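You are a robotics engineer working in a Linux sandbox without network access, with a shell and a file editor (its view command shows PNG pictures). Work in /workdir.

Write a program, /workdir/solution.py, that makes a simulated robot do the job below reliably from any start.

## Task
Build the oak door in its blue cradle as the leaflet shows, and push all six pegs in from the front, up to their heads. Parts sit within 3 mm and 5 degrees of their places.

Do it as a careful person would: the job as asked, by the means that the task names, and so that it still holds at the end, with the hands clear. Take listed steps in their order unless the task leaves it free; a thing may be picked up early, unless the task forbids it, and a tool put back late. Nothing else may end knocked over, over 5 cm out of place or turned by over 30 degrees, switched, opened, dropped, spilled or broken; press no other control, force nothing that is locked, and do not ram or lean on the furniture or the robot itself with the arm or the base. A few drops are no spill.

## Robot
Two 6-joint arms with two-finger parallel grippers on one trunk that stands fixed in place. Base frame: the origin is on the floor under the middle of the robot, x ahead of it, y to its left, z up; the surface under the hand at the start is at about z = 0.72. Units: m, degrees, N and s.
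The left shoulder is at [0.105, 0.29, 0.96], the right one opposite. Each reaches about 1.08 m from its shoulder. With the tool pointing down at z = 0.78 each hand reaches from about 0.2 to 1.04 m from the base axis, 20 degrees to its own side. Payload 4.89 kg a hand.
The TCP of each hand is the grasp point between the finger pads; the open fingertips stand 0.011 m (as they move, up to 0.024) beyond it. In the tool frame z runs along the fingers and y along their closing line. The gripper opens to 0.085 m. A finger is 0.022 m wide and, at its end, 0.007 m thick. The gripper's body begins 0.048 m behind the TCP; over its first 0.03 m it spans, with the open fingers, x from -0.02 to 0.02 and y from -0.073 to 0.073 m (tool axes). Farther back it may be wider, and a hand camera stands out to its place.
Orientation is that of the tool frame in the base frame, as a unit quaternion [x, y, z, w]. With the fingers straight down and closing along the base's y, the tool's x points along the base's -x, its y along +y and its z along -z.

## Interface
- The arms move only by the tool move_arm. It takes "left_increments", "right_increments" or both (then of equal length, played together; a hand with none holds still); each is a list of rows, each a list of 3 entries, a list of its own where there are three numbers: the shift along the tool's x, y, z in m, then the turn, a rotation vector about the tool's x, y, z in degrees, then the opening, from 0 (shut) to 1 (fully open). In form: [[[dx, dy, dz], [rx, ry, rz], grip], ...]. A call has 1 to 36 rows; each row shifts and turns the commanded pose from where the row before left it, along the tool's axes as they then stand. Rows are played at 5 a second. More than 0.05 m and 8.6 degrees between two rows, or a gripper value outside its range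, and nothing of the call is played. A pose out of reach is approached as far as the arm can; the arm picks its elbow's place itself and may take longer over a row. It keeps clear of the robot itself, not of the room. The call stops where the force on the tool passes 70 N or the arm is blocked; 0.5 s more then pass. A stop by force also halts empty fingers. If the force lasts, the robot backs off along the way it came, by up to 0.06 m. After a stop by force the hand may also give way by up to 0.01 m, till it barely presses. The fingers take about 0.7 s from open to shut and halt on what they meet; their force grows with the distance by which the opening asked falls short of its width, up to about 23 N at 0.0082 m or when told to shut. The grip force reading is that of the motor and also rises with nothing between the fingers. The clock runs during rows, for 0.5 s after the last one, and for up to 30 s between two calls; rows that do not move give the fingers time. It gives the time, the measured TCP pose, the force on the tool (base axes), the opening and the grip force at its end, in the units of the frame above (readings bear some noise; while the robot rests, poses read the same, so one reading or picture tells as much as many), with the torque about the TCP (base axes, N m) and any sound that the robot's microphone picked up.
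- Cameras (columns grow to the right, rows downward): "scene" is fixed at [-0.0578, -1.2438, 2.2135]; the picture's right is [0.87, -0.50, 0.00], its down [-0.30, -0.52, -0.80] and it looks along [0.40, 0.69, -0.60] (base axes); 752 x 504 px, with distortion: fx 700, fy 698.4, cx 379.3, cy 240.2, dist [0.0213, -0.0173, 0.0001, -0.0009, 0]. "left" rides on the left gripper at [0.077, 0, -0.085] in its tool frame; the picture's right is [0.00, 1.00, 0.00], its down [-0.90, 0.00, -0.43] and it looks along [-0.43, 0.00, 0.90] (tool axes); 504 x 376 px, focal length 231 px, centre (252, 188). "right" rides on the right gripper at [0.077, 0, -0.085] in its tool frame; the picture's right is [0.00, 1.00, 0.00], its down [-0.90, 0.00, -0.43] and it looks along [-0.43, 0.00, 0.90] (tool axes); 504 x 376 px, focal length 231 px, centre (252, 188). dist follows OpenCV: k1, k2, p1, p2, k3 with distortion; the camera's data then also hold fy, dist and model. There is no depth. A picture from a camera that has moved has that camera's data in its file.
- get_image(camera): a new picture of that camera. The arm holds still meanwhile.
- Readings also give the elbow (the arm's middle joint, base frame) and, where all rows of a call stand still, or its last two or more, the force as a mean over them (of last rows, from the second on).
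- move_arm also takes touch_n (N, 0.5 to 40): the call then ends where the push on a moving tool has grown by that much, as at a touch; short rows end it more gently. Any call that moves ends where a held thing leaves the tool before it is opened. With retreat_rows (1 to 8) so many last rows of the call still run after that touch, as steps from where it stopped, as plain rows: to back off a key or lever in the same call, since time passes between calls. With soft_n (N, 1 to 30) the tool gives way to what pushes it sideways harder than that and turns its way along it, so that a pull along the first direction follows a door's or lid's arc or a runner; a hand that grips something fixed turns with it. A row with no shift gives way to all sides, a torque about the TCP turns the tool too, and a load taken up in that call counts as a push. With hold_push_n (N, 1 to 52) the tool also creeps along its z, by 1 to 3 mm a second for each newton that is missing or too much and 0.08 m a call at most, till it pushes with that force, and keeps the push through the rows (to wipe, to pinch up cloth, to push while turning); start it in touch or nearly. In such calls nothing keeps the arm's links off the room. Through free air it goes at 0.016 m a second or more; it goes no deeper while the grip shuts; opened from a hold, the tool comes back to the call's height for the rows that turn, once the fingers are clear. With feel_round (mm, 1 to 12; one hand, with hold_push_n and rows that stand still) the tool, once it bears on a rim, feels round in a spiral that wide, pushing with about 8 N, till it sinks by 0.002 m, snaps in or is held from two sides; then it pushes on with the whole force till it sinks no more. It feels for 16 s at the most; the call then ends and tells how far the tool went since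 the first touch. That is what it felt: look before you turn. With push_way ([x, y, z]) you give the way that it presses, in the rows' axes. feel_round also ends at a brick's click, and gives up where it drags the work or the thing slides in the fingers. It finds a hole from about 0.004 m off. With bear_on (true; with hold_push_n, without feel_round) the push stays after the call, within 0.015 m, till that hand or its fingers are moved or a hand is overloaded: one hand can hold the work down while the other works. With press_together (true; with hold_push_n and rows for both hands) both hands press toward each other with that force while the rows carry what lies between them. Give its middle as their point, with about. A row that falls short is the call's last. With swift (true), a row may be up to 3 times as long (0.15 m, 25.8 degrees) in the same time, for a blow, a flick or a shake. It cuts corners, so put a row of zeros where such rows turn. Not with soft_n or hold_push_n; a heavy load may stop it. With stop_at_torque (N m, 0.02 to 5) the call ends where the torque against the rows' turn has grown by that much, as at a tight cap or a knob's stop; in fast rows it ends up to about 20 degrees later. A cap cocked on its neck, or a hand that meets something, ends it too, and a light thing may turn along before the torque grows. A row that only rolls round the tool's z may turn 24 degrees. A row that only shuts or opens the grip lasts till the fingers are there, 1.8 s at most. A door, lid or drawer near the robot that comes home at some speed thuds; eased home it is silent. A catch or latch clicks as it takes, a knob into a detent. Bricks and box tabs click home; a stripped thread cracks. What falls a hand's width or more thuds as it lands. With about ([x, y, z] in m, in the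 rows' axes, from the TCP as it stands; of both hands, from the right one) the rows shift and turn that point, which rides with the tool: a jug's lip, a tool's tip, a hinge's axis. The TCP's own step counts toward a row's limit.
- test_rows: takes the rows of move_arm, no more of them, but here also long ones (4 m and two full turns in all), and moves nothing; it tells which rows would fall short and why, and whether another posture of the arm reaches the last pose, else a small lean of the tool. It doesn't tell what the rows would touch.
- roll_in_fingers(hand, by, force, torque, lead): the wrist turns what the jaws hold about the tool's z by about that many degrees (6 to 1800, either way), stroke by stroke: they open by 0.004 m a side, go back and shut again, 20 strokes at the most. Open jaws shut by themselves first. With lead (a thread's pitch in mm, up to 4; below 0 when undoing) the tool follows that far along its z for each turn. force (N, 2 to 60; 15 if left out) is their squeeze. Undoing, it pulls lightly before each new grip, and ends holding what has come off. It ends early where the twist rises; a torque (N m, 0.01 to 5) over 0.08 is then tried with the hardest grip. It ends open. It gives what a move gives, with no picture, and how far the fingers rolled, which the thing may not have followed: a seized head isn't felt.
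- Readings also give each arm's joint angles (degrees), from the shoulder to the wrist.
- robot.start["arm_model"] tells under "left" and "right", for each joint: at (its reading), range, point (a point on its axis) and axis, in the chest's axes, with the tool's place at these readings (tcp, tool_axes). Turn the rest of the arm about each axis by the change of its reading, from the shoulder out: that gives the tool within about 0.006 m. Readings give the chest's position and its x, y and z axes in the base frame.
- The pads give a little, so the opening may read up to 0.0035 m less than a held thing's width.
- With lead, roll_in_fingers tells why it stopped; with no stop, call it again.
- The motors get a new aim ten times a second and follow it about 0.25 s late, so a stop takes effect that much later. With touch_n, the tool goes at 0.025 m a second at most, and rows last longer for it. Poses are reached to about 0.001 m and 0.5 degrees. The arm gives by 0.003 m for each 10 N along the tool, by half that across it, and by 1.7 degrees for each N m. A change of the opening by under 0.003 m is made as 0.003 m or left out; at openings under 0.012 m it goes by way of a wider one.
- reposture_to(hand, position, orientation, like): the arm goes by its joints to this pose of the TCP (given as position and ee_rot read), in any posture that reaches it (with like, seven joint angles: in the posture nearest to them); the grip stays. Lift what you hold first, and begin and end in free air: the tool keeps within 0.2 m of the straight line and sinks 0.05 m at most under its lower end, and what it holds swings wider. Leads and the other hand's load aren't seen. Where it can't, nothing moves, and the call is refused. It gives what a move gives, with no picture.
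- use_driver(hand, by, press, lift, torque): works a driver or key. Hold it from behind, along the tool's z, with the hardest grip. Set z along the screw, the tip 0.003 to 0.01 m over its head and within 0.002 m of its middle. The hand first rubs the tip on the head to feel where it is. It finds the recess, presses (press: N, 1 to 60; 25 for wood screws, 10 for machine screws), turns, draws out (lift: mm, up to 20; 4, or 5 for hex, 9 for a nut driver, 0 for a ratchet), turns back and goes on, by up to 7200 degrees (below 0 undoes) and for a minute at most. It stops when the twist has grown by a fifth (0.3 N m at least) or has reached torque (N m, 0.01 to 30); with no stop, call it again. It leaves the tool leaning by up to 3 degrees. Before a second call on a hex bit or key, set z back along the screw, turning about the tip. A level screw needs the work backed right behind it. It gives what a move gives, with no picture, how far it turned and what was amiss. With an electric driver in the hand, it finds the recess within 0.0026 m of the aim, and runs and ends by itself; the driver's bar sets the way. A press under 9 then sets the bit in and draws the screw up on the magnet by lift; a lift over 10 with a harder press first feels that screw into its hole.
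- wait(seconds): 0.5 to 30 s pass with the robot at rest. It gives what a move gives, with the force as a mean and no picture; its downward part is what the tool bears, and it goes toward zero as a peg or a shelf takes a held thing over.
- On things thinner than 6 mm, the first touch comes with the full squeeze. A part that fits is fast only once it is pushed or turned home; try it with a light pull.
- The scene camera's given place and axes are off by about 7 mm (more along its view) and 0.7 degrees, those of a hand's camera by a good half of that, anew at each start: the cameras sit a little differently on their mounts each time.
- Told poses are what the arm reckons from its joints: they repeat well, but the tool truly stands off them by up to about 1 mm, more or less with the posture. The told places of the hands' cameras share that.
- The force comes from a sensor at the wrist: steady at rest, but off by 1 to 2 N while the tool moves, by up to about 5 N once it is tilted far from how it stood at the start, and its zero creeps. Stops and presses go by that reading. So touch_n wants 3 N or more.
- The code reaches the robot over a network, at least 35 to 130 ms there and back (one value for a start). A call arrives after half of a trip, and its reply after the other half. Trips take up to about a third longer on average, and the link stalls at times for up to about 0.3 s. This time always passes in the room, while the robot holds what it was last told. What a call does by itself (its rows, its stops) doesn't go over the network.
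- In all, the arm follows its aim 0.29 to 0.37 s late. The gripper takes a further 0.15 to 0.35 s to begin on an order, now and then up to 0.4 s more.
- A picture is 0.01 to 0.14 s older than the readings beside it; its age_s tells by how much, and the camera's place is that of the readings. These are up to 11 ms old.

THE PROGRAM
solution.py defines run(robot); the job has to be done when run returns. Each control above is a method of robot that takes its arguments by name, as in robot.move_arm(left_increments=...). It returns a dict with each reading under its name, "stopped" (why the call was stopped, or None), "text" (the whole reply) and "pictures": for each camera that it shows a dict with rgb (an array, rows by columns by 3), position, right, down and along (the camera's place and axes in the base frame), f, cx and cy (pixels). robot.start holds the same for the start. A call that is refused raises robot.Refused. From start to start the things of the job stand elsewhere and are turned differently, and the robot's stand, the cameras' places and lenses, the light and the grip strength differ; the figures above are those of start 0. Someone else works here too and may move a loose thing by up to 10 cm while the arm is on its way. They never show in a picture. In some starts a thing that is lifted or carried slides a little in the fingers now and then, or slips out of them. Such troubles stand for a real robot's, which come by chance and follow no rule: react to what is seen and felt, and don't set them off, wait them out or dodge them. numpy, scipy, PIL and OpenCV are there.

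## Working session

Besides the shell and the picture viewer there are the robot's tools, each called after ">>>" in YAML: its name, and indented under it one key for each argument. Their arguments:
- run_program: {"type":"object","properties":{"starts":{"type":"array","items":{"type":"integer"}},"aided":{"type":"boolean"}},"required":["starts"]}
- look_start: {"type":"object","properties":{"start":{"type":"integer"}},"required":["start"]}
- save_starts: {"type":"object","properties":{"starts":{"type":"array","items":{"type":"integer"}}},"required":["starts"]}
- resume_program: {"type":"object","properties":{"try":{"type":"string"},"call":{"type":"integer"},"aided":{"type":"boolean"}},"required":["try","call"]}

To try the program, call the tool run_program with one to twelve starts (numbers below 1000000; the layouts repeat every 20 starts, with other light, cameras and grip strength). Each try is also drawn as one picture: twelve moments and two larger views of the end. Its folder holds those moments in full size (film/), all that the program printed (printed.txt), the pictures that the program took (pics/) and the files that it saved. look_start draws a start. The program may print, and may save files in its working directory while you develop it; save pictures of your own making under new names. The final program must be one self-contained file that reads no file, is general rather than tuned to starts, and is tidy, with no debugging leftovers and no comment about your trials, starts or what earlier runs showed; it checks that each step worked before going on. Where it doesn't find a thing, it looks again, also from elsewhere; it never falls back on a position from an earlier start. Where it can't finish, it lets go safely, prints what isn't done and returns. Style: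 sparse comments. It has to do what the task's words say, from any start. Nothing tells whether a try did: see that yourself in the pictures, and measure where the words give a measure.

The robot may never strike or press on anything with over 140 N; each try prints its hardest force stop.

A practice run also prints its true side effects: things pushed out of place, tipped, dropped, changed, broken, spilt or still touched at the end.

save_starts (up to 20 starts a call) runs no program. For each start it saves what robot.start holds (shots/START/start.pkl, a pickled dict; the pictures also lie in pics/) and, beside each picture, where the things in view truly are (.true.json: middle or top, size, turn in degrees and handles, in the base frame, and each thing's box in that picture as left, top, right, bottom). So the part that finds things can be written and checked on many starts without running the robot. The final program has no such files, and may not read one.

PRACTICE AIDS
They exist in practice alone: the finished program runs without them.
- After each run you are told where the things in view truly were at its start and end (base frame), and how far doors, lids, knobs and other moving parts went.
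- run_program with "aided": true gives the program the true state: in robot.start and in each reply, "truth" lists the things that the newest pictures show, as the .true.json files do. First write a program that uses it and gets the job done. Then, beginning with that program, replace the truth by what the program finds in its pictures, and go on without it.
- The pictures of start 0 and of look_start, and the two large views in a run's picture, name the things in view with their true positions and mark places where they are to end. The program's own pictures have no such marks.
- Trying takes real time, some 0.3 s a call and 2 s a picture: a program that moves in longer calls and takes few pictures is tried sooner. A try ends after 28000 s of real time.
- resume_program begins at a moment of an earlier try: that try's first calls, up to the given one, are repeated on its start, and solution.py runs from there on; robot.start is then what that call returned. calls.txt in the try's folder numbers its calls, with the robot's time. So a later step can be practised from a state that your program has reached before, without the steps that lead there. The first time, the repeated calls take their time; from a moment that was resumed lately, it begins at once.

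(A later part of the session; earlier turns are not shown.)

```bash
cd /workdir; cat src/f_steps.py src/g_bench.py
```

```text
# ---------------------------------------------------------------- grips and steps

Grip = namedtuple("Grip", "cost hold width")
Plan = namedtuple("Plan", "cost hand hold width")
UPRIGHT = np.eye(4)
MARGIN = {STILE: 9, END_RAIL: 8, CENTRE_RAIL: 8, PANEL: 7, PEG: 6}


def grip(cost, axis, point, approach, flip, width, depth):
    """Fingers that close along the axis and reach past the point by depth; hold is the part in the tool frame."""
    tcp = point - approach * (fingertip(width) - depth)
    return Grip(cost, inv(frame(tcp, np.cross(axis * flip, approach), axis * flip, approach)), width)


def from_above(axis, lean):
    return apply(turn(axis, lean), -Z)


def grips_through(cost, height, width, depth):
    return [grip(cost + abs(lean) / 20, X, height * Z, from_above(X, lean), flip, width, depth)
            for lean in (0, -12, 12, -24, 24, -35, 35, -45, 45) for flip in SIDES]


def peg_grip(cost, lean, corner):
    """The leading corner of the pads lies at a point of the head, and the camera sees the tip beyond it."""
    return Grip(cost, shift(-11 * X) @ grip(cost, Y, corner, from_above(Y, lean), 1, 10, 0).hold, 10)


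def grips_round(axis, width, points, depth=3):
    across = np.roll(axis, 1)
    return [grip(norm(point) / 60, axis, np.array(point), apply(turn(axis, angle), across), flip, width, depth)
            for point in points for angle in range(0, 360, 15) for flip in SIDES]


def roomy(shape, grips):
    """The grips that keep the palm and knuckles off the part."""
    def room(option):
        balls, fingers = hand_balls(round(option.width))
        return clearance(balls[fingers:, :3], balls[fingers:, 3], [Body(shape, option.hold)])

    return [option for option in grips if room(option) > 3]


RAIL_GRIPS = grips_through(3, 48, 22, 14) + [
    grip(abs(lean + 30) / 20 + (flip < 0) + (height > 50) / 2, Y, height * Z, from_above(Y, lean), flip, 45, 14)
    for lean in range(-70, 31, 10) for flip in SIDES for height in (46, 54)]
PEG_GRIPS = [peg_grip(abs(lean + 26) / 5, lean, -6.5 * X) for lean in (-22, -26, -31, -36)]
PEG_GRIPS += [peg_grip(5, lean, (-4.5, 0, height)) for lean, height in ((-22, 4.4), (-26, 5.8))]

# Grips with which a part goes to its seat, for a part that faces as the door does.
GRIPS = {shape: roomy(shape, grips) for shape, grips in (
    (STILE, grips_through(0, 7, 22, 14)), (END_RAIL, RAIL_GRIPS), (CENTRE_RAIL, RAIL_GRIPS), (PEG, PEG_GRIPS),
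    (PANEL, grips_through(0, 28, 14, 11) + grips_through(0.3, 40, 14, 11) + grips_through(1.5, 63, 7.6, 8)))}


@lru_cache(None)
def any_grips(shape):
    """Grips that only have to lift a part, however it lies."""
    if shape is STILE:
        points = [y * Y for y in (0, -25, 25, -45, 45, -70, 70)]
        return roomy(shape, grips_round(X, 22, points) + grips_round(Z, 45, points))
    if shape is PANEL:
        points = [(0, 0, z) for z in (-30, 30)] + [(0, y, z) for y in (-22, 22) for z in (-30, 0, 30)]
        rim = [(0, y, z) for y in (-52, 0, 52) for z in (-62, 0, 62) if y or z]
        return roomy(shape, grips_round(X, 14, points, 6) + grips_round(X, 7.6, rim, 6))
    if shape is PEG:
        return grips_round(Y, 10, [-11 * X], 2) + grips_round(Z, 10, [-11 * X], 2)
    points, tenons = [z * Z for z in (0, -25, 25, -50, 50)], [z * Z for z in (-80, 80)]
    return roomy(shape, grips_round(X, 22, points) + grips_round(Y, 45, points)
                 + grips_round(X, 8, tenons) + grips_round(Y, 28, tenons))


class Step:
    """The way runs from where the part is lined up by eye to just before it meets its hosts.

    Sway is how far the hosts give before they bear.
    """

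    def __init__(self, name, shape, place, way, hosts=(), facing=UPRIGHT, sway=0):
        self.name, self.shape, self.way, self.hosts, self.facing, self.sway = name, shape, way, hosts, facing, sway
        self.pose, self.out = shift(place) @ facing, way[-1] / norm(way[-1])


def leaflet():
    """The leaflet's stages; the steps within one may be taken in any order."""
    lower = Step("lower stile", STILE, 72.5 * Z, [60 * Z, 41 * Z])
    rails = [Step(f"{name} rail", shape, y * Y + 160 * Z, [53 * Z, 35 * Z], [lower], facing)
             for name, shape, y, facing in zip(("left", "centre", "right"), (END_RAIL, CENTRE_RAIL, END_RAIL), JOINTS,
                                               (UPRIGHT, UPRIGHT, HALF_TURNS[2]))]
    panels = [Step(f"{name} panel", PANEL, y * Y + 159.5 * Z, [147 * Z - 32 * X, 145 * Z - 14 * X, 144 * Z], hosts)
              for name, y, hosts in (("left", PITCH / 2, rails[:2]), ("right", -PITCH / 2, rails[1:]))]
    upper = Step("upper stile", STILE, 247.5 * Z, [55 * Z, 35 * Z], rails, HALF_TURNS[1])
    pegs = [[Step(f"{row} {name} peg", PEG, y * Y + z * Z - 8.5 * X, [-38 * X, -26 * X], [host], sway=sway)
             for name, y in zip(("left", "centre", "right"), JOINTS)]
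            for row, z, host, sway in (("lower", 78, lower, 0), ("upper", 242, upper, 10))]
    return [[lower], [rails[0], rails[2], rails[1]], panels, [upper], *pegs]


STAGES = leaflet()
STEPS = sum(STAGES, [])

# Kinds of part as they are laid out: count, variants (shape, resting pose), yaws, search reach.
STOCK = [
    (2, [(STILE, shift(22.5 * Z) @ HALF_TURNS[1]), (STILE, shift(22.5 * Z))], np.arange(-90, 90, 2), 8),
    (3, [(END_RAIL, shift(103 * Z)), (END_RAIL, shift(103 * Z) @ HALF_TURNS[2])], [0], 20),
    (6, [(PEG_HEAD, shift(33 * Z) @ turn(Y, -4))], [0], 8),
    (2, [(PANEL, shift(78.5 * Z))], [0], 24)]
RACKS = {END_RAIL: RAIL_RACK, CENTRE_RAIL: RAIL_RACK, PANEL: PANEL_RACK, PEG: PEG_BLOCK}

# Each hand's views of the table: the point looked at, heading, dip and distance.
SIGHTS = [[((-70, 230, 60), -75, 45, 380), ((-90, 130, 40), -35, 55, 400),
           ((-80, 0, 30), 0, 68, 390), ((-70, -60, 30), 30, 52, 420)],
          [((-70, -300, 50), 75, 45, 380), ((-90, -200, 30), 40, 55, 400),
           ((-90, -280, 30), 0, 60, 360), ((-70, -90, 30), 5, 52, 430)]]
WIDER = [[((40, 200, 30), -50, 72, 430), ((-120, 400, 30), -10, 70, 420)],
         [((30, -120, 30), 35, 75, 450), ((-90, -440, 30), -5, 70, 420)]]
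NUDGES = sorted(itertools.product((0, -12, 12, -24, 24, -40, 40), (0, -8, 8, -16, 18), (0, 40, 90, 150, 210)),
                key=lambda n: abs(n[0]) / 14 + abs(n[1]) / 8 + n[2] / 60)


# ---------------------------------------------------------------- knowing where things are

class Bench:
    """The two hands and what they have seen of the table."""

    def __init__(self, robot):
        self.robot = robot
        self.hands = left, right = Hand(robot, "left"), Hand(robot, "right")
        left.other, right.other = right, left
        self.cradle = Body(CRADLE, shift(800, 0, 720))
        self.loose, self.racks, self.placed = [], [], {}
        self.seen, self.setbacks, self.random = False, 0, np.random.default_rng(0)

    def holder(self):
        return next((hand for hand in self.hands if hand.load), None)

    def doubt(self):
        """A random cost, so that a way that keeps failing isn't chosen every time."""
        return self.random.random() * 2 * max(0, self.setbacks - 1)

    def scene(self, *without):
        return [b for b in [self.cradle] + self.loose + self.racks + list(self.placed.values()) if b not in without]

    def obstacles(self, *without):
        shapes = [TABLE, LEAFLET] + [UNSEEN] * (not self.seen)
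        return self.scene(*without) + [Body(shape, self.cradle.pose) for shape in shapes]

    def along(self, offset):
        return shift(self.cradle.pose[:3, :3] @ offset)

    def goal(self, step):
        """Where a step's part belongs, given where its hosts were last seen."""
        offsets = []
        for host in step.hosts:
            nearest = apply(inv(host.pose), step.pose[:3, 3] + step.way[-1]).clip(host.shape.lo, host.shape.hi)
            offsets.append(apply(self.placed[host].pose, nearest) - apply(self.cradle.pose @ host.pose, nearest))
        return shift(np.mean(offsets or [0 * X], 0)) @ self.cradle.pose @ step.pose

    def move(self, hand, goal):
        route = hand.route(goal, self.obstacles())
        if route is None and not hand.other.load:
            aside = hand.other.route(hand.other.rest, self.obstacles())
            if aside:
                hand.other.travel(aside)
                route = hand.route(goal, self.obstacles())
        if route is None:
            raise Trouble(f"the {hand.side} hand has no free way")
        hand.travel(route)

    def park(self, hand):
        if norm(untwist(inv(hand.rest) @ hand.pose)) > 20:
            self.move(hand, hand.rest)
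        if self.seen and hand.opening > 25:
            hand.set_opening(20)

    def glance(self, hand, point, heading, dip, distance, through=()):
        """A view of a point past some bodies from about this direction, or None where the hand can't get to any."""
        obstacles = self.obstacles()

        def usable(goal):
            q = hand.chain.joints(goal)
            eye = (goal @ hand.mount.pose)[:3, 3]
            clear = q is not None and hand.rooms([q], obstacles, berth=20 + 5 * self.setbacks)[0] > 16
            return clear and not hidden(eye, point[None], through)[0]

        goals = (hand.viewpoint(point, *np.add((heading, dip, distance), more)) for more in NUDGES)
        for goal in itertools.islice(filter(usable, goals), 0, 12, 4):
            route = hand.route(goal, obstacles)
            if route is not None:
                hand.travel(route)
                return hand.look()
        return None

    def tour(self, sights, veer=0):
        views = []
        for hand, its in zip(self.hands, sights):
            self.park(hand.other)
            views += [self.glance(hand, apply(self.cradle.pose, point), heading + veer, *way) for point, heading, *way in its]
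        return [view for view in views if view]

    def spot_cradle(self, views):
        search = Search(views, blue, shift(720 * Z), ((400, 1200), 850))
        found = search.candidates(PLATE, UPRIGHT, np.arange(-90, 90, 3), 1)
        if found:
            self.cradle.pose = found[0][1]
        return bool(found)

    def survey(self):
        views = [hand.look(self.robot.start["pictures"][hand.side]) for hand in self.hands]
        mounts = {hand.mount: (4, 0.4) for hand in self.hands}
        self.spot_cradle(views)
        for veer, enough in ((0, 0.5), (20, 0.42), (-20, 0.3)):
            self.cradle.pose = shift(self.cradle.pose[:3, 3])
            views += self.tour(SIGHTS, veer)
            for hand in self.hands:
                align_mount([view for view in views if view.mount is hand.mount])
            self.spot_cradle(views)
            snap(views, self.cradle, [], lattice((40, 14, 0, 0, 0, 6), (2, 2, 1, 1, 1, 0.5)), self.cradle.pose)
            fit(views, {self.cradle: (10, 10, 2, 0.02, 0.02, 3), **mounts}, [], reaches=COARSE + FINE)
            if support(views, self.cradle, [])[0] > enough:
                break
        else:
            raise Trouble("the cradle isn't in sight")
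        search = Search(views, oak, self.cradle.pose, ((-320, 80), (-520, 450)), [self.cradle])
        for count, *kind in STOCK:
            for _ in range(count):
                part = search.find(*kind) or Body(kind[0][0][0], NOWHERE)
                part.shape = PEG if part.shape is PEG_HEAD else part.shape
                search.exclude(part)
                self.loose.append(part)
                if part.shape in RACKS:
                    place = shift((part.pose - self.cradle.pose)[:3, 3]) @ self.cradle.pose
                    self.racks.append(Body(RACKS[part.shape], place))
                    search.known.append(self.racks[-1])
        scene = self.scene()
        max((p for p in self.loose if p.shape is END_RAIL), key=lambda rail: evidence(
            views, Body(CENTRE_RAIL, rail.pose), self.scene(rail)) - evidence(views, rail, scene)).shape = CENTRE_RAIL
        for part in self.loose[:2]:
            snap(views, part, scene, lattice((0, 40), 1), part.pose)
        fit(views, {self.cradle: (1, 1, 1, 0.02, 0.02, 0.2), **dict.fromkeys(self.loose, (2, 0.5)), **mounts}, scene)
        self.seen = True
        for hand in self.hands:
            hand.brink = apply(self.cradle.pose, -250 * X)[0]
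        if any(part.pose[2, 3] < 0 for part in self.loose):
            self.take_stock()

    def measure(self, views, part=None, sigma=None):
        """Fits the door so far, and a part, to some views."""
        loose = {part: sigma} if part else {}
        for step, other in self.placed.items():
            if other.shape is not PEG:
                other.pose, loose[other] = self.cradle.pose @ step.pose, (0.6, 0.8, 0.4, 0.1, 0.4, 0.1)
        fit(views, loose, self.scene(), [self.cradle], COARSE[1:])
        return part and support(views, part, self.scene())[0]

    def withdraw(self, hand):
        if hand.rooms([hand.angles], self.obstacles())[0] < 15:
            hand.back_off()
        rise = self.cradle.pose[2, 3] + 300 - hand.pose[2, 3]
        hand.travel(rise > 20 and hand.route(shift(rise * Z) @ hand.pose, self.obstacles()) or [])

    def take_stock(self):
        """Looks the whole table over and finds again whatever has moved."""
        for hand in self.hands:
            self.withdraw(hand)
        for hand in self.hands:
            self.park(hand)
        self.seen, views, moved = False, [], []
        parts = sorted(self.loose + list(self.placed.values()), key=lambda part: -norm(part.shape.hi))
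        for veer in (0, 25):
            views += self.tour([near + far for near, far in zip(SIGHTS, WIDER)], veer)
            hunt, missing = Hunt(views, self.cradle.pose), []
            for part in parts:
                if support(views, part, self.scene())[0] < IN_SIGHT:
                    (moved if hunt.find(part, self.scene(part)) else missing).append(part)
            if not missing:
                break
        self.seen = True
        for part in moved:
            point = apply(inv(self.cradle.pose), part.pose[:3, 3])
            close = self.tour([[(point, side * heading, 50, 230) for heading in (70, -10)] for side in SIDES])
            polish(views + close, part, self.scene())
        for step, part in list(self.placed.items()):
            if part in missing or part in moved and abs(part.pose - self.cradle.pose @ step.pose)[:3, 3].max() > 4:
                self.loose.append(self.placed.pop(step))
            elif part in moved:
                part.pose = self.cradle.pose @ step.pose
        for part in missing:
            part.pose = NOWHERE
```

```bash
cd /workdir; cat src/h_job.py
```

```text
# ---------------------------------------------------------------- choosing grips

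AROUND = [apply(turn(Z, yaw), X) for yaw in range(0, 360, 45)]
WAYS_OUT = [[48 * Z]] + [[reach * way + 8 * Z, reach * way + 48 * Z] for reach in (15, 40) for way in AROUND]
ATTITUDES = [turn(Z, yaw) @ turn(Y, pitch) @ turn(X, roll)
             for yaw in range(0, 360, 30) for pitch in range(-90, 91, 30) for roll in range(0, 360, 30)]


def ranked(plans):
    return sorted((plan for plan in plans if plan.cost < np.inf), key=lambda plan: plan.cost)


class Planner(Bench):
    def way_out(self, part):
        """The offsets by which a part comes free of what holds it, or None where it is hemmed in."""
        for step in STEPS:
            off = apply(inv(self.cradle.pose), part.pose[:3, 3]) - step.pose[:3, 3]
            inside = norm(np.cross(off, step.out)) < 6 and -4 < off @ step.out < norm(step.way[-1])
            if inside and step.shape is part.shape:
                return [offset - step.out * (off @ step.out) for offset in step.way[::-1]]
        if any(norm((rack.pose - part.pose)[:3, 3]) < 6 for rack in self.racks):
            return [-38 * X - 2.5 * Z if part.shape is PEG else 48 * Z]
        for way in WAYS_OUT:
            offsets = np.linspace(0 * X, way[0], 5)[1:].tolist() + np.linspace(way[0], way[-1], 4).tolist()
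            if spacing(part.shape, [self.along(offset) @ part.pose for offset in offsets], self.scene(part)) > -2.5:
                return way
        return None

    def effort(self, hand, poses, width, part):
        """How awkward some tool poses are for a hand that is open round a part; infinite where it can't take them."""
        qs = [hand.chain.joints(T) for T in poses]
        if any(q is None for q in qs):
            return np.inf
        spheres = hand.spheres(qs, min(OPEN, width + 2 * MARGIN[part.shape]))
        room = min(clearance(*spheres, self.obstacles(part)), gap(spheres, hand.other.parked) - 25)
        if room < 0.5:
            return np.inf
        slack = np.minimum(qs - LIMITS[:, 0], LIMITS[:, 1] - qs).min(0)
        across = max(0, -poses[0][1, 3] * hand.chain.mirror[1])
        return max(0, 10 - room) / 4 + np.clip(25 - slack, 0, None).sum() / 8 + across / 300

    def pickings(self, part, plans):
        """Those of some plans by which a part can be taken from where it lies, easiest first."""
        way, found = self.way_out(part), []
        for plan in plans if way else []:
            pose = part.pose @ inv(plan.hold)
            if pose[2, 2] < 0.05:
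                poses = [pose, pose @ shift(-STANDOFF * Z)] + [self.along(offset) @ pose for offset in way]
                effort = self.effort(plan.hand, poses, plan.width, part) + self.doubt()
                found.append(plan._replace(cost=plan.cost + effort))
        return ranked(found)

    def any_plans(self, shape, hands):
        return [Plan(option.cost, hand, option.hold, option.width) for hand in hands for option in any_grips(shape)]

    def seat(self, step, hold):
        """The tool's pose with the part home, or with the fingers at the door where they cover a peg's shaft."""
        proud = 0
        if step.shape is PEG:
            proud = max(0, apply(inv(hold), box(11, 0, fingertip(10)))[:, 0].max() + 4)
        return self.along(proud * step.out) @ self.goal(step) @ inv(hold) if proud < 10 else None

    def seat_effort(self, hand, part, step, hold, width):
        seat = self.seat(step, hold)
        if seat is None or seat[2, 2] > -0.25:
            return np.inf
        way = [self.along(offset) @ self.goal(step) @ inv(hold) for offset in step.way]
        return self.effort(hand, [seat, seat @ shift(-STANDOFF * Z)] + way, width, part)

    def open_steps(self, part, steps):
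        """The steps that take this part and that no other part is in the way of."""
        others = [other for other in self.loose if other is not part]
        return [step for step in steps if step.shape is part.shape and spacing(
            step.shape, [self.along(share * step.way[-1]) @ self.goal(step) for share in (0, 0.5, 1)], others) > 1]

    def seatings(self, hands, part, steps):
        """The grips with which a part can be brought to a seat, easiest first."""
        plans = []
        for (rank, step), hand, option in itertools.product(enumerate(steps), hands, GRIPS[part.shape]):
            hold = option.hold @ step.facing
            cost = 10 * rank + option.cost + self.seat_effort(hand, part, step, hold, option.width)
            plans += [Plan(cost, hand, hold @ same, option.width) for same in SYMMETRY[part.shape]]
        return ranked(plans)

    def meeting(self, part, giving, takings):
        """A plan for the taker and a pose of the part at which one hand can pass it to the other, or None."""
        margin = 2 * MARGIN[part.shape]
        middle = apply(self.cradle.pose, (-170, np.clip(-self.cradle.pose[1, 3], -330, 200), 0))

        def spheres(plan):
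            balls = hand_balls(round(plan.width + margin))[0]
            centres = [apply(inv(plan.hold), balls[:, :3] - back * Z) for back in (0, 20, STANDOFF)]
            return np.vstack(centres), np.tile(balls[:, 3], 3)

        apart = (t for t in takings if t.hand is not giving.hand and gap(spheres(giving), spheres(t)) > 12)
        for taking in itertools.islice(apart, 6):
            both, options = (giving, taking), []
            for height, attitude in itertools.product((200, 300), ATTITUDES):
                pose = shift(middle + height * Z) @ attitude
                tools = [pose @ inv(plan.hold) for plan in both]
                if max(tool[2, 2] for tool in tools) > 0.1:
                    continue
                qs = [[plan.hand.chain.joints(tool @ shift(-back * Z)) for back in (0, STANDOFF)]
                      for plan, tool in zip(both, tools)]
                if all(q is not None for q in qs[0] + qs[1]):
                    slack = np.minimum(qs - LIMITS[:, 0], LIMITS[:, 1] - qs).min()
                    options.append((min(slack, 35) - height / 20 - self.doubt(), pose, qs))
            for _, pose, qs in sorted(options, key=lambda option: -option[0])[:30]:
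                arms = [plan.hand.spheres(q, plan.width + margin) for plan, q in zip(both, qs)]
                links = [plan.hand.chain.balls(q, ROUGH_HAND[3:]) for plan, q in zip(both, qs)]
                rooms = [clearance(*arm, self.obstacles(part)) for arm in arms]
                rooms += [spacing(part.shape, [pose], self.obstacles(part)), gap(arms[0], links[1]), gap(arms[1], links[0])]
                if min(rooms) > 30:
                    return taking, pose
        return None

    def resting_place(self, hand, steps):
        """An open place on the table for the held part, if possible one from which it can go straight to its seat."""
        part, options = hand.load, []
        for rest, yaw in itertools.product(QUARTER_TURNS, range(0, 90, 30)):
            attitude = turn(Z, yaw) @ rest
            if abs(apply(rest, SPINE[part.shape])[2]) < 0.5 and (attitude @ inv(hand.hold))[2, 2] < -0.4:
                lo, hi = np.sort(apply(attitude, part.shape.corners), axis=0)[[0, -1]]
                for x, y in itertools.product(np.arange(-290 - lo[0], -60, 45), np.arange(-480 - lo[1], 480 - hi[1], 60)):
                    pose = self.cradle.pose @ shift(x, y, 6 - lo[2]) @ attitude
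                    room = spacing(part.shape, [pose], self.scene(part))
                    options.append((min(room, 80) - abs(pose[1, 3]) / 12 + 5 * self.doubt(), room, pose))
        tools = (pose @ inv(hand.hold) for _, room, pose in sorted(options, key=lambda option: -option[0]) if room > 15)
        easy = (T for T in tools if self.effort(hand, [T, T @ shift(-STANDOFF * Z), shift(50 * Z) @ T], hand.width, part) < 6)
        tools, held = list(itertools.islice(easy, 12)), part.pose
        finals = self.seatings(self.hands, part, steps)
        for tool in tools:
            part.pose = shift(-6 * Z) @ tool @ hand.hold
            if self.pickings(part, finals):
                tools = [tool]
                break
        part.pose = held
        if not tools:
            raise Trouble("there is no room to put the part down")
        return tools[0]


# ---------------------------------------------------------------- handling parts

class Handler(Planner):
    def pick(self, part, plan):
        hand, giver = plan.hand, self.holder()
        if not giver:
            self.park(hand.other)
        hand.opening = opening = plan.width + 2 * MARGIN[part.shape]
        self.move(hand, part.pose @ inv(plan.hold) @ shift(-STANDOFF * Z))
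        before, scene, views = part.pose, self.scene(), [hand.look()]
        if giver:
            views.append(giver.look())
            self.find_in_fingers(giver, views)
        elif part.shape is STILE:
            hand.claim = [hand.chain.joints(part.pose @ inv(plan.hold))]
            views += filter(None, [self.glance(hand.other, part.pose[:3, 3], 0, 38, 330)])
            hand.claim = []
            snap(views, part, scene, lattice((0, 110), 1), part.pose, 0.01)
        snap(views, part, scene, lattice((6, 6), 1), reluctance=0.05)
        fit(views, {part: (1.5, 0.5)}, scene, reaches=COARSE[1:], arm_error=(0.2, 0.04))
        if giver:
            giver.hold = inv(giver.pose) @ part.pose
        if support(views, part, scene)[0] < 0.27 or abs(part.corners() - apply(before, part.shape.corners)).max() > 12:
            raise Trouble("the part isn't where it was")
        grasp, way = part.pose @ inv(plan.hold), self.way_out(part) or WAYS_OUT[0]
        hand.slide(grasp @ shift(-0.75 * STANDOFF * Z), 6)
        hand.aim = between(hand.aim, hand.pose, 0.6)
        hand.slide(grasp, 5, touch_n=8)
        if norm((hand.pose - grasp)[:3, 3]) < 4:
            hand.set_opening(0)
        if not -7.5 < hand.width - plan.width < 2 or hand.width < 6:
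            hand.set_opening(opening)
            hand.back_off()
            raise Trouble("the fingers didn't close on the part")
        if giver:
            self.release(giver)
        # The pads square the part up and centre it between them.
        hand.load, hand.hold = part, twist(untwist(inv(hand.pose) @ grasp) * (1, 0, 1, 0, 1, 0)) @ plan.hold
        if giver:
            return self.park(giver)
        self.park(hand.other)
        start = hand.aim
        for offset in way:
            if hand.slide(self.along(offset) @ start, 6, touch_n=20):
                self.release(hand)
                raise Trouble("the part didn't come free")

    def release(self, hand):
        opening = hand.width + 2 * MARGIN[hand.load.shape]
        hand.load = None
        hand.set_opening(opening)
        hand.back_off()

    def find_in_fingers(self, hand, views):
        """Searches the ways in which a part can slide between the pads; gives how firmly its pose is then known."""
        part, pads = hand.load, hand.pose @ shift((fingertip(hand.width) - 8) * Z)
        size = norm(part.shape.hi)
        reach, turning, step = (3.5, 25, 0.5) if part.shape is PEG else (30, 12, 2)
        slides = lattice((reach, 0, reach, 0, turning), (step, 1, step, 1, np.degrees(step / size), 1))
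        slides[:, [0, 2]] -= np.round(0.6 * reach * pads[2, [0, 2]] / step) * step
        part.pose = hand.pose @ hand.hold
        snap(views, part, self.scene(), slides, pads, 0.1)
        return firmness((step, 0.7, step, 0.12, np.degrees(1.3 * step / size), 0.12), inv(pads) @ part.pose)

    def hand_over(self, giver, steps):
        """Passes the held part to the other hand, for its seat or for a better grip of this one."""
        part, taker = giver.load, giver.other
        giving, finals = Plan(0, giver, giver.hold, giver.width), self.seatings(self.hands, part, steps)
        found = self.meeting(part, giving, finals)
        if not found:
            options = ranked(self.any_plans(part.shape, [taker]))[:400:3]
            meetings = (self.meeting(part, giving, [option]) for option in options)
            found = next((m for m in meetings if m and self.meeting(part, m[0], finals)), None)
        if found:
            self.park(taker)
            self.move(giver, found[1] @ inv(giver.hold))
            self.pick(part, found[0])
        return bool(found)

    def set_down(self, hand, steps=()):
        tool = self.resting_place(hand, steps)
        self.park(hand.other)
        self.move(hand, shift(40 * Z) @ tool)
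        hand.slide(tool, 6, touch_n=5)
        hand.slide(shift(-15 * Z) @ hand.aim, 2, touch_n=4)
        self.release(hand)


# ---------------------------------------------------------------- the job

AIMS = [(0, 0), (0, 0), (0, 1.5), (0, -1.5), (1.5, 0), (-1.5, 0)]


class Job(Handler):
    def fetch(self, steps):
        """Picks up a part for one of these steps, if possible with a grip that takes it to its seat."""
        def turn_of(part):
            wanted = [step.shape for step in steps].index(part.shape)
            in_seat = any(norm((part.pose - self.goal(step))[:3, 3]) < 30 for step in steps)
            return not in_seat, wanted, part.pose[0, 3] - part.pose[1, 3] / 9

        parts = [p for p in self.loose if p.pose[2, 3] > 0 and any(p.shape is step.shape for step in steps)]
        finals = {}
        for part in sorted(parts, key=turn_of):
            finals[part] = self.seatings(self.hands, part, self.open_steps(part, steps))
            for plan in self.pickings(part, finals[part]):
                return self.pick(part, plan)
        for part in sorted(finals, key=lambda part: not finals[part]):
            plans = self.pickings(part, self.any_plans(part.shape, self.hands))
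            passable = (plan for plan in plans[:60] if part.shape is not PEG and self.meeting(part, plan, finals[part]))
            for plan in itertools.chain(passable, plans):
                return self.pick(part, plan)
        raise Trouble(f"no hand can take a part for the {steps[0].name}")

    def over(self, hand, step, offset):
        return self.along(offset) @ self.goal(step) @ inv(hand.hold)

    def witness(self, hand, step):
        """This hand's view and the other hand's, which looks along the closing line."""
        part, seat = hand.load, self.seat(step, hand.hold)
        point = part.pose[:3, 3] - (abs(step.out) @ part.shape.hi - 3) * step.out
        sideways = abs(hand.pose[:3, 1] @ self.cradle.pose[:3, 1]) > 0.7
        way = (76 * hand.chain.mirror[1], 22, 200) if sideways else (0, 20, 260)
        hand.claim = [q for q in map(hand.chain.joints, (seat, seat @ shift(-STANDOFF * Z))) if q is not None]
        other = self.glance(hand.other, point, *way, self.scene(part) + [Body(hand_shape(round(hand.width)), hand.pose)])
        hand.claim = []
        return [hand.look()] + [other] * bool(other)

    def locate(self, hand, views):
        """Measures the held part against the door; tells how far it is from where it was thought to be."""
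        part, before = hand.load, hand.load.corners()
        if self.measure(views, part, self.find_in_fingers(hand, views)) < 0.2:
            raise Trouble("the part doesn't show in the fingers")
        turn_right(views, part, self.scene())
        hand.hold = inv(hand.pose) @ part.pose
        return abs(part.corners() - before).max()

    def line_up(self, hand, step):
        if step.shape is PEG:
            return self.line_up_peg(hand, step)
        for _ in range(3):
            self.move(hand, self.over(hand, step, step.way[0]))
            if self.locate(hand, self.witness(hand, step)) < 5 or not self.can_seat(hand, step):
                break

    def line_up_peg(self, hand, step):
        """A peg shows poorly against the door, so it is measured against the bare table first."""
        peg = hand.load
        across = sorted(range(-160, 161, 40), key=lambda y: abs(y - step.pose[1, 3]))
        tools = [self.cradle.pose @ shift(-180, y, 25) @ inv(hand.hold) for y in across]
        self.move(hand, next((T for T in tools if self.effort(hand, [T], hand.width, peg) < 5), tools[0]))
        views = [hand.look()]
        fit(views, {peg: self.find_in_fingers(hand, views)}, self.scene(), arm_error=(0.01, 0.002))
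        hand.hold = inv(hand.pose) @ peg.pose
        if self.can_seat(hand, step):
            self.move(hand, self.over(hand, step, step.way[0]))
            view = hand.look()
            self.measure([view])
            hand.hold = inv(hand.pose) @ view.hand.pose @ hand.hold

    def can_seat(self, hand, step):
        return self.seat_effort(hand, hand.load, step, hand.hold, hand.width) < np.inf

    def place(self, hand, step):
        """Lines the held part up by eye and pushes it home; after a miss it backs off and looks again."""
        part = hand.load
        for offset in AIMS:
            self.line_up(hand, step)
            if not self.can_seat(hand, step):
                return
            home = self.insert(hand, step, offset @ np.array([Y, np.cross(step.out, Y)]))
            if home and (step.shape is PEG or self.looks_seated(hand, step)):
                self.release(hand)
                return self.check(step, part, [hand.look() for hand in self.hands])
            for point in step.way[::-1]:
                pose = self.over(hand, step, point)
                if (pose - hand.pose)[:3, 3] @ self.along(step.out)[:3, 3] > -3:
                    hand.slide(pose, 5, touch_n=20)
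        raise Trouble(f"the {step.name} doesn't go in")

    def insert(self, hand, step, aside):
        *way, last = [self.over(hand, step, point + aside) for point in step.way]
        if any(hand.slide(pose, 4, touch_n=6) for pose in way):
            return False
        hand.settle(last, self.along(8 * step.out)[:3, 3], 0.6 if step.shape is PEG else 1)
        seat, out = self.seat(step, hand.hold), self.along(step.out)[:3, 3]

        def short():
            return out @ (hand.pose - seat)[:3, 3] + step.sway

        def push(force):
            return hand.slide(shift(-(short() + 3 + step.sway / 2) * out) @ hand.aim, 2.5, touch_n=force)

        home = 3.5 + 0.6 * step.sway
        push(6)
        if step.shape is PEG and short() > 17:
            return False
        # Each stop leaves the hand where the chamfers have steered it, so a new push goes on from there.
        for force in (10, 13, 13) if short() > home or step.shape is PEG else ():
            if not push(force) or short() < home:
                break
        if short() > home and step.shape is not PEG:
            hand.play([hand.aim] * 3, hold_push_n=10, feel_round=3, push_way=(-out @ hand.aim[:3, :3]).tolist())
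            hand.aim = hand.pose
            push(12)
        return short() < home

    def looks_seated(self, hand, step):
        """Whether the part has come along with the hand, so that it is safe to let go."""
        self.locate(hand, [hand.look(), hand.other.look()])
        return norm((hand.load.pose - self.goal(step))[:3, 3]) < 6

    def check(self, step, part, views):
        """Counts a step as done if its part shows in its seat."""
        part.pose = self.goal(step)
        snap(views, part, self.scene(), np.outer(range(-1, 16), np.r_[step.out, 0, 0, 0]), self.cradle.pose, 0.02)
        if self.measure(views, part, (2, 0.6)) < (IN_SIGHT if step.shape is PEG else 0.25):
            raise Trouble(f"the {step.name} doesn't show in its place")
        turn_right(views, part, self.scene())
        off = (part.corners() - apply(self.goal(step), part.shape.corners)) @ self.cradle.pose[:3, :3]
        if (off @ step.out).max() < (4.5 if step.shape is PANEL else 2) and abs(off).max() < 5:
            self.loose.remove(part)
            self.placed[step] = part

    def advance(self, steps):
        """Does the next thing that one of these steps needs."""
        hand = self.holder()
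        if hand is None:
            return self.fetch(steps)
        part = hand.load
        steps = self.open_steps(part, steps)
        for step in steps:
            effort, same = min(((self.seat_effort(hand, part, step, hand.hold @ same, hand.width), same)
                                for same in SYMMETRY[part.shape]), key=lambda option: option[0])
            if effort < np.inf:
                hand.hold, part.pose = hand.hold @ same, part.pose @ same
                return self.place(hand, step)
        if not (steps and part.shape is not PEG and self.hand_over(hand, steps)):
            self.set_down(hand, steps)

    def due(self):
        """The steps left in the first stage that isn't finished."""
        return next(filter(None, ([step for step in stage if step not in self.placed] for stage in STAGES)), [])

    def build(self):
        for _ in range(90):
            steps, done = self.due(), len(self.placed)
            if not steps:
                return
            try:
                self.advance(steps)
            except Trouble:
                self.setbacks += 1
                if self.setbacks > 8:
                    raise
                if self.holder() and self.setbacks % 3 == 0:
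                    self.set_down(self.holder(), steps)
                if not self.holder():
                    self.take_stock()
            if len(self.placed) > done:
                self.setbacks = 0

    def finish(self):
        """Puts down whatever is held and takes the hands away, as far as that can be done."""
        for action, hand in itertools.product((self.put_away, self.withdraw, self.park), self.hands):
            with suppress(Trouble, self.robot.Refused):
                action(hand)

    def put_away(self, hand):
        if hand.load:
            self.set_down(hand)


def run(robot):
    job = Job(robot)
    try:
        job.survey()
        job.build()
    except (Trouble, robot.Refused) as trouble:
        print("Stopped:", trouble)
    job.finish()
    left = [step.name for step in STEPS if step not in job.placed]
    print("Not done: " + ", ".join(left) if left else "The door is built and all six pegs are in.")
```

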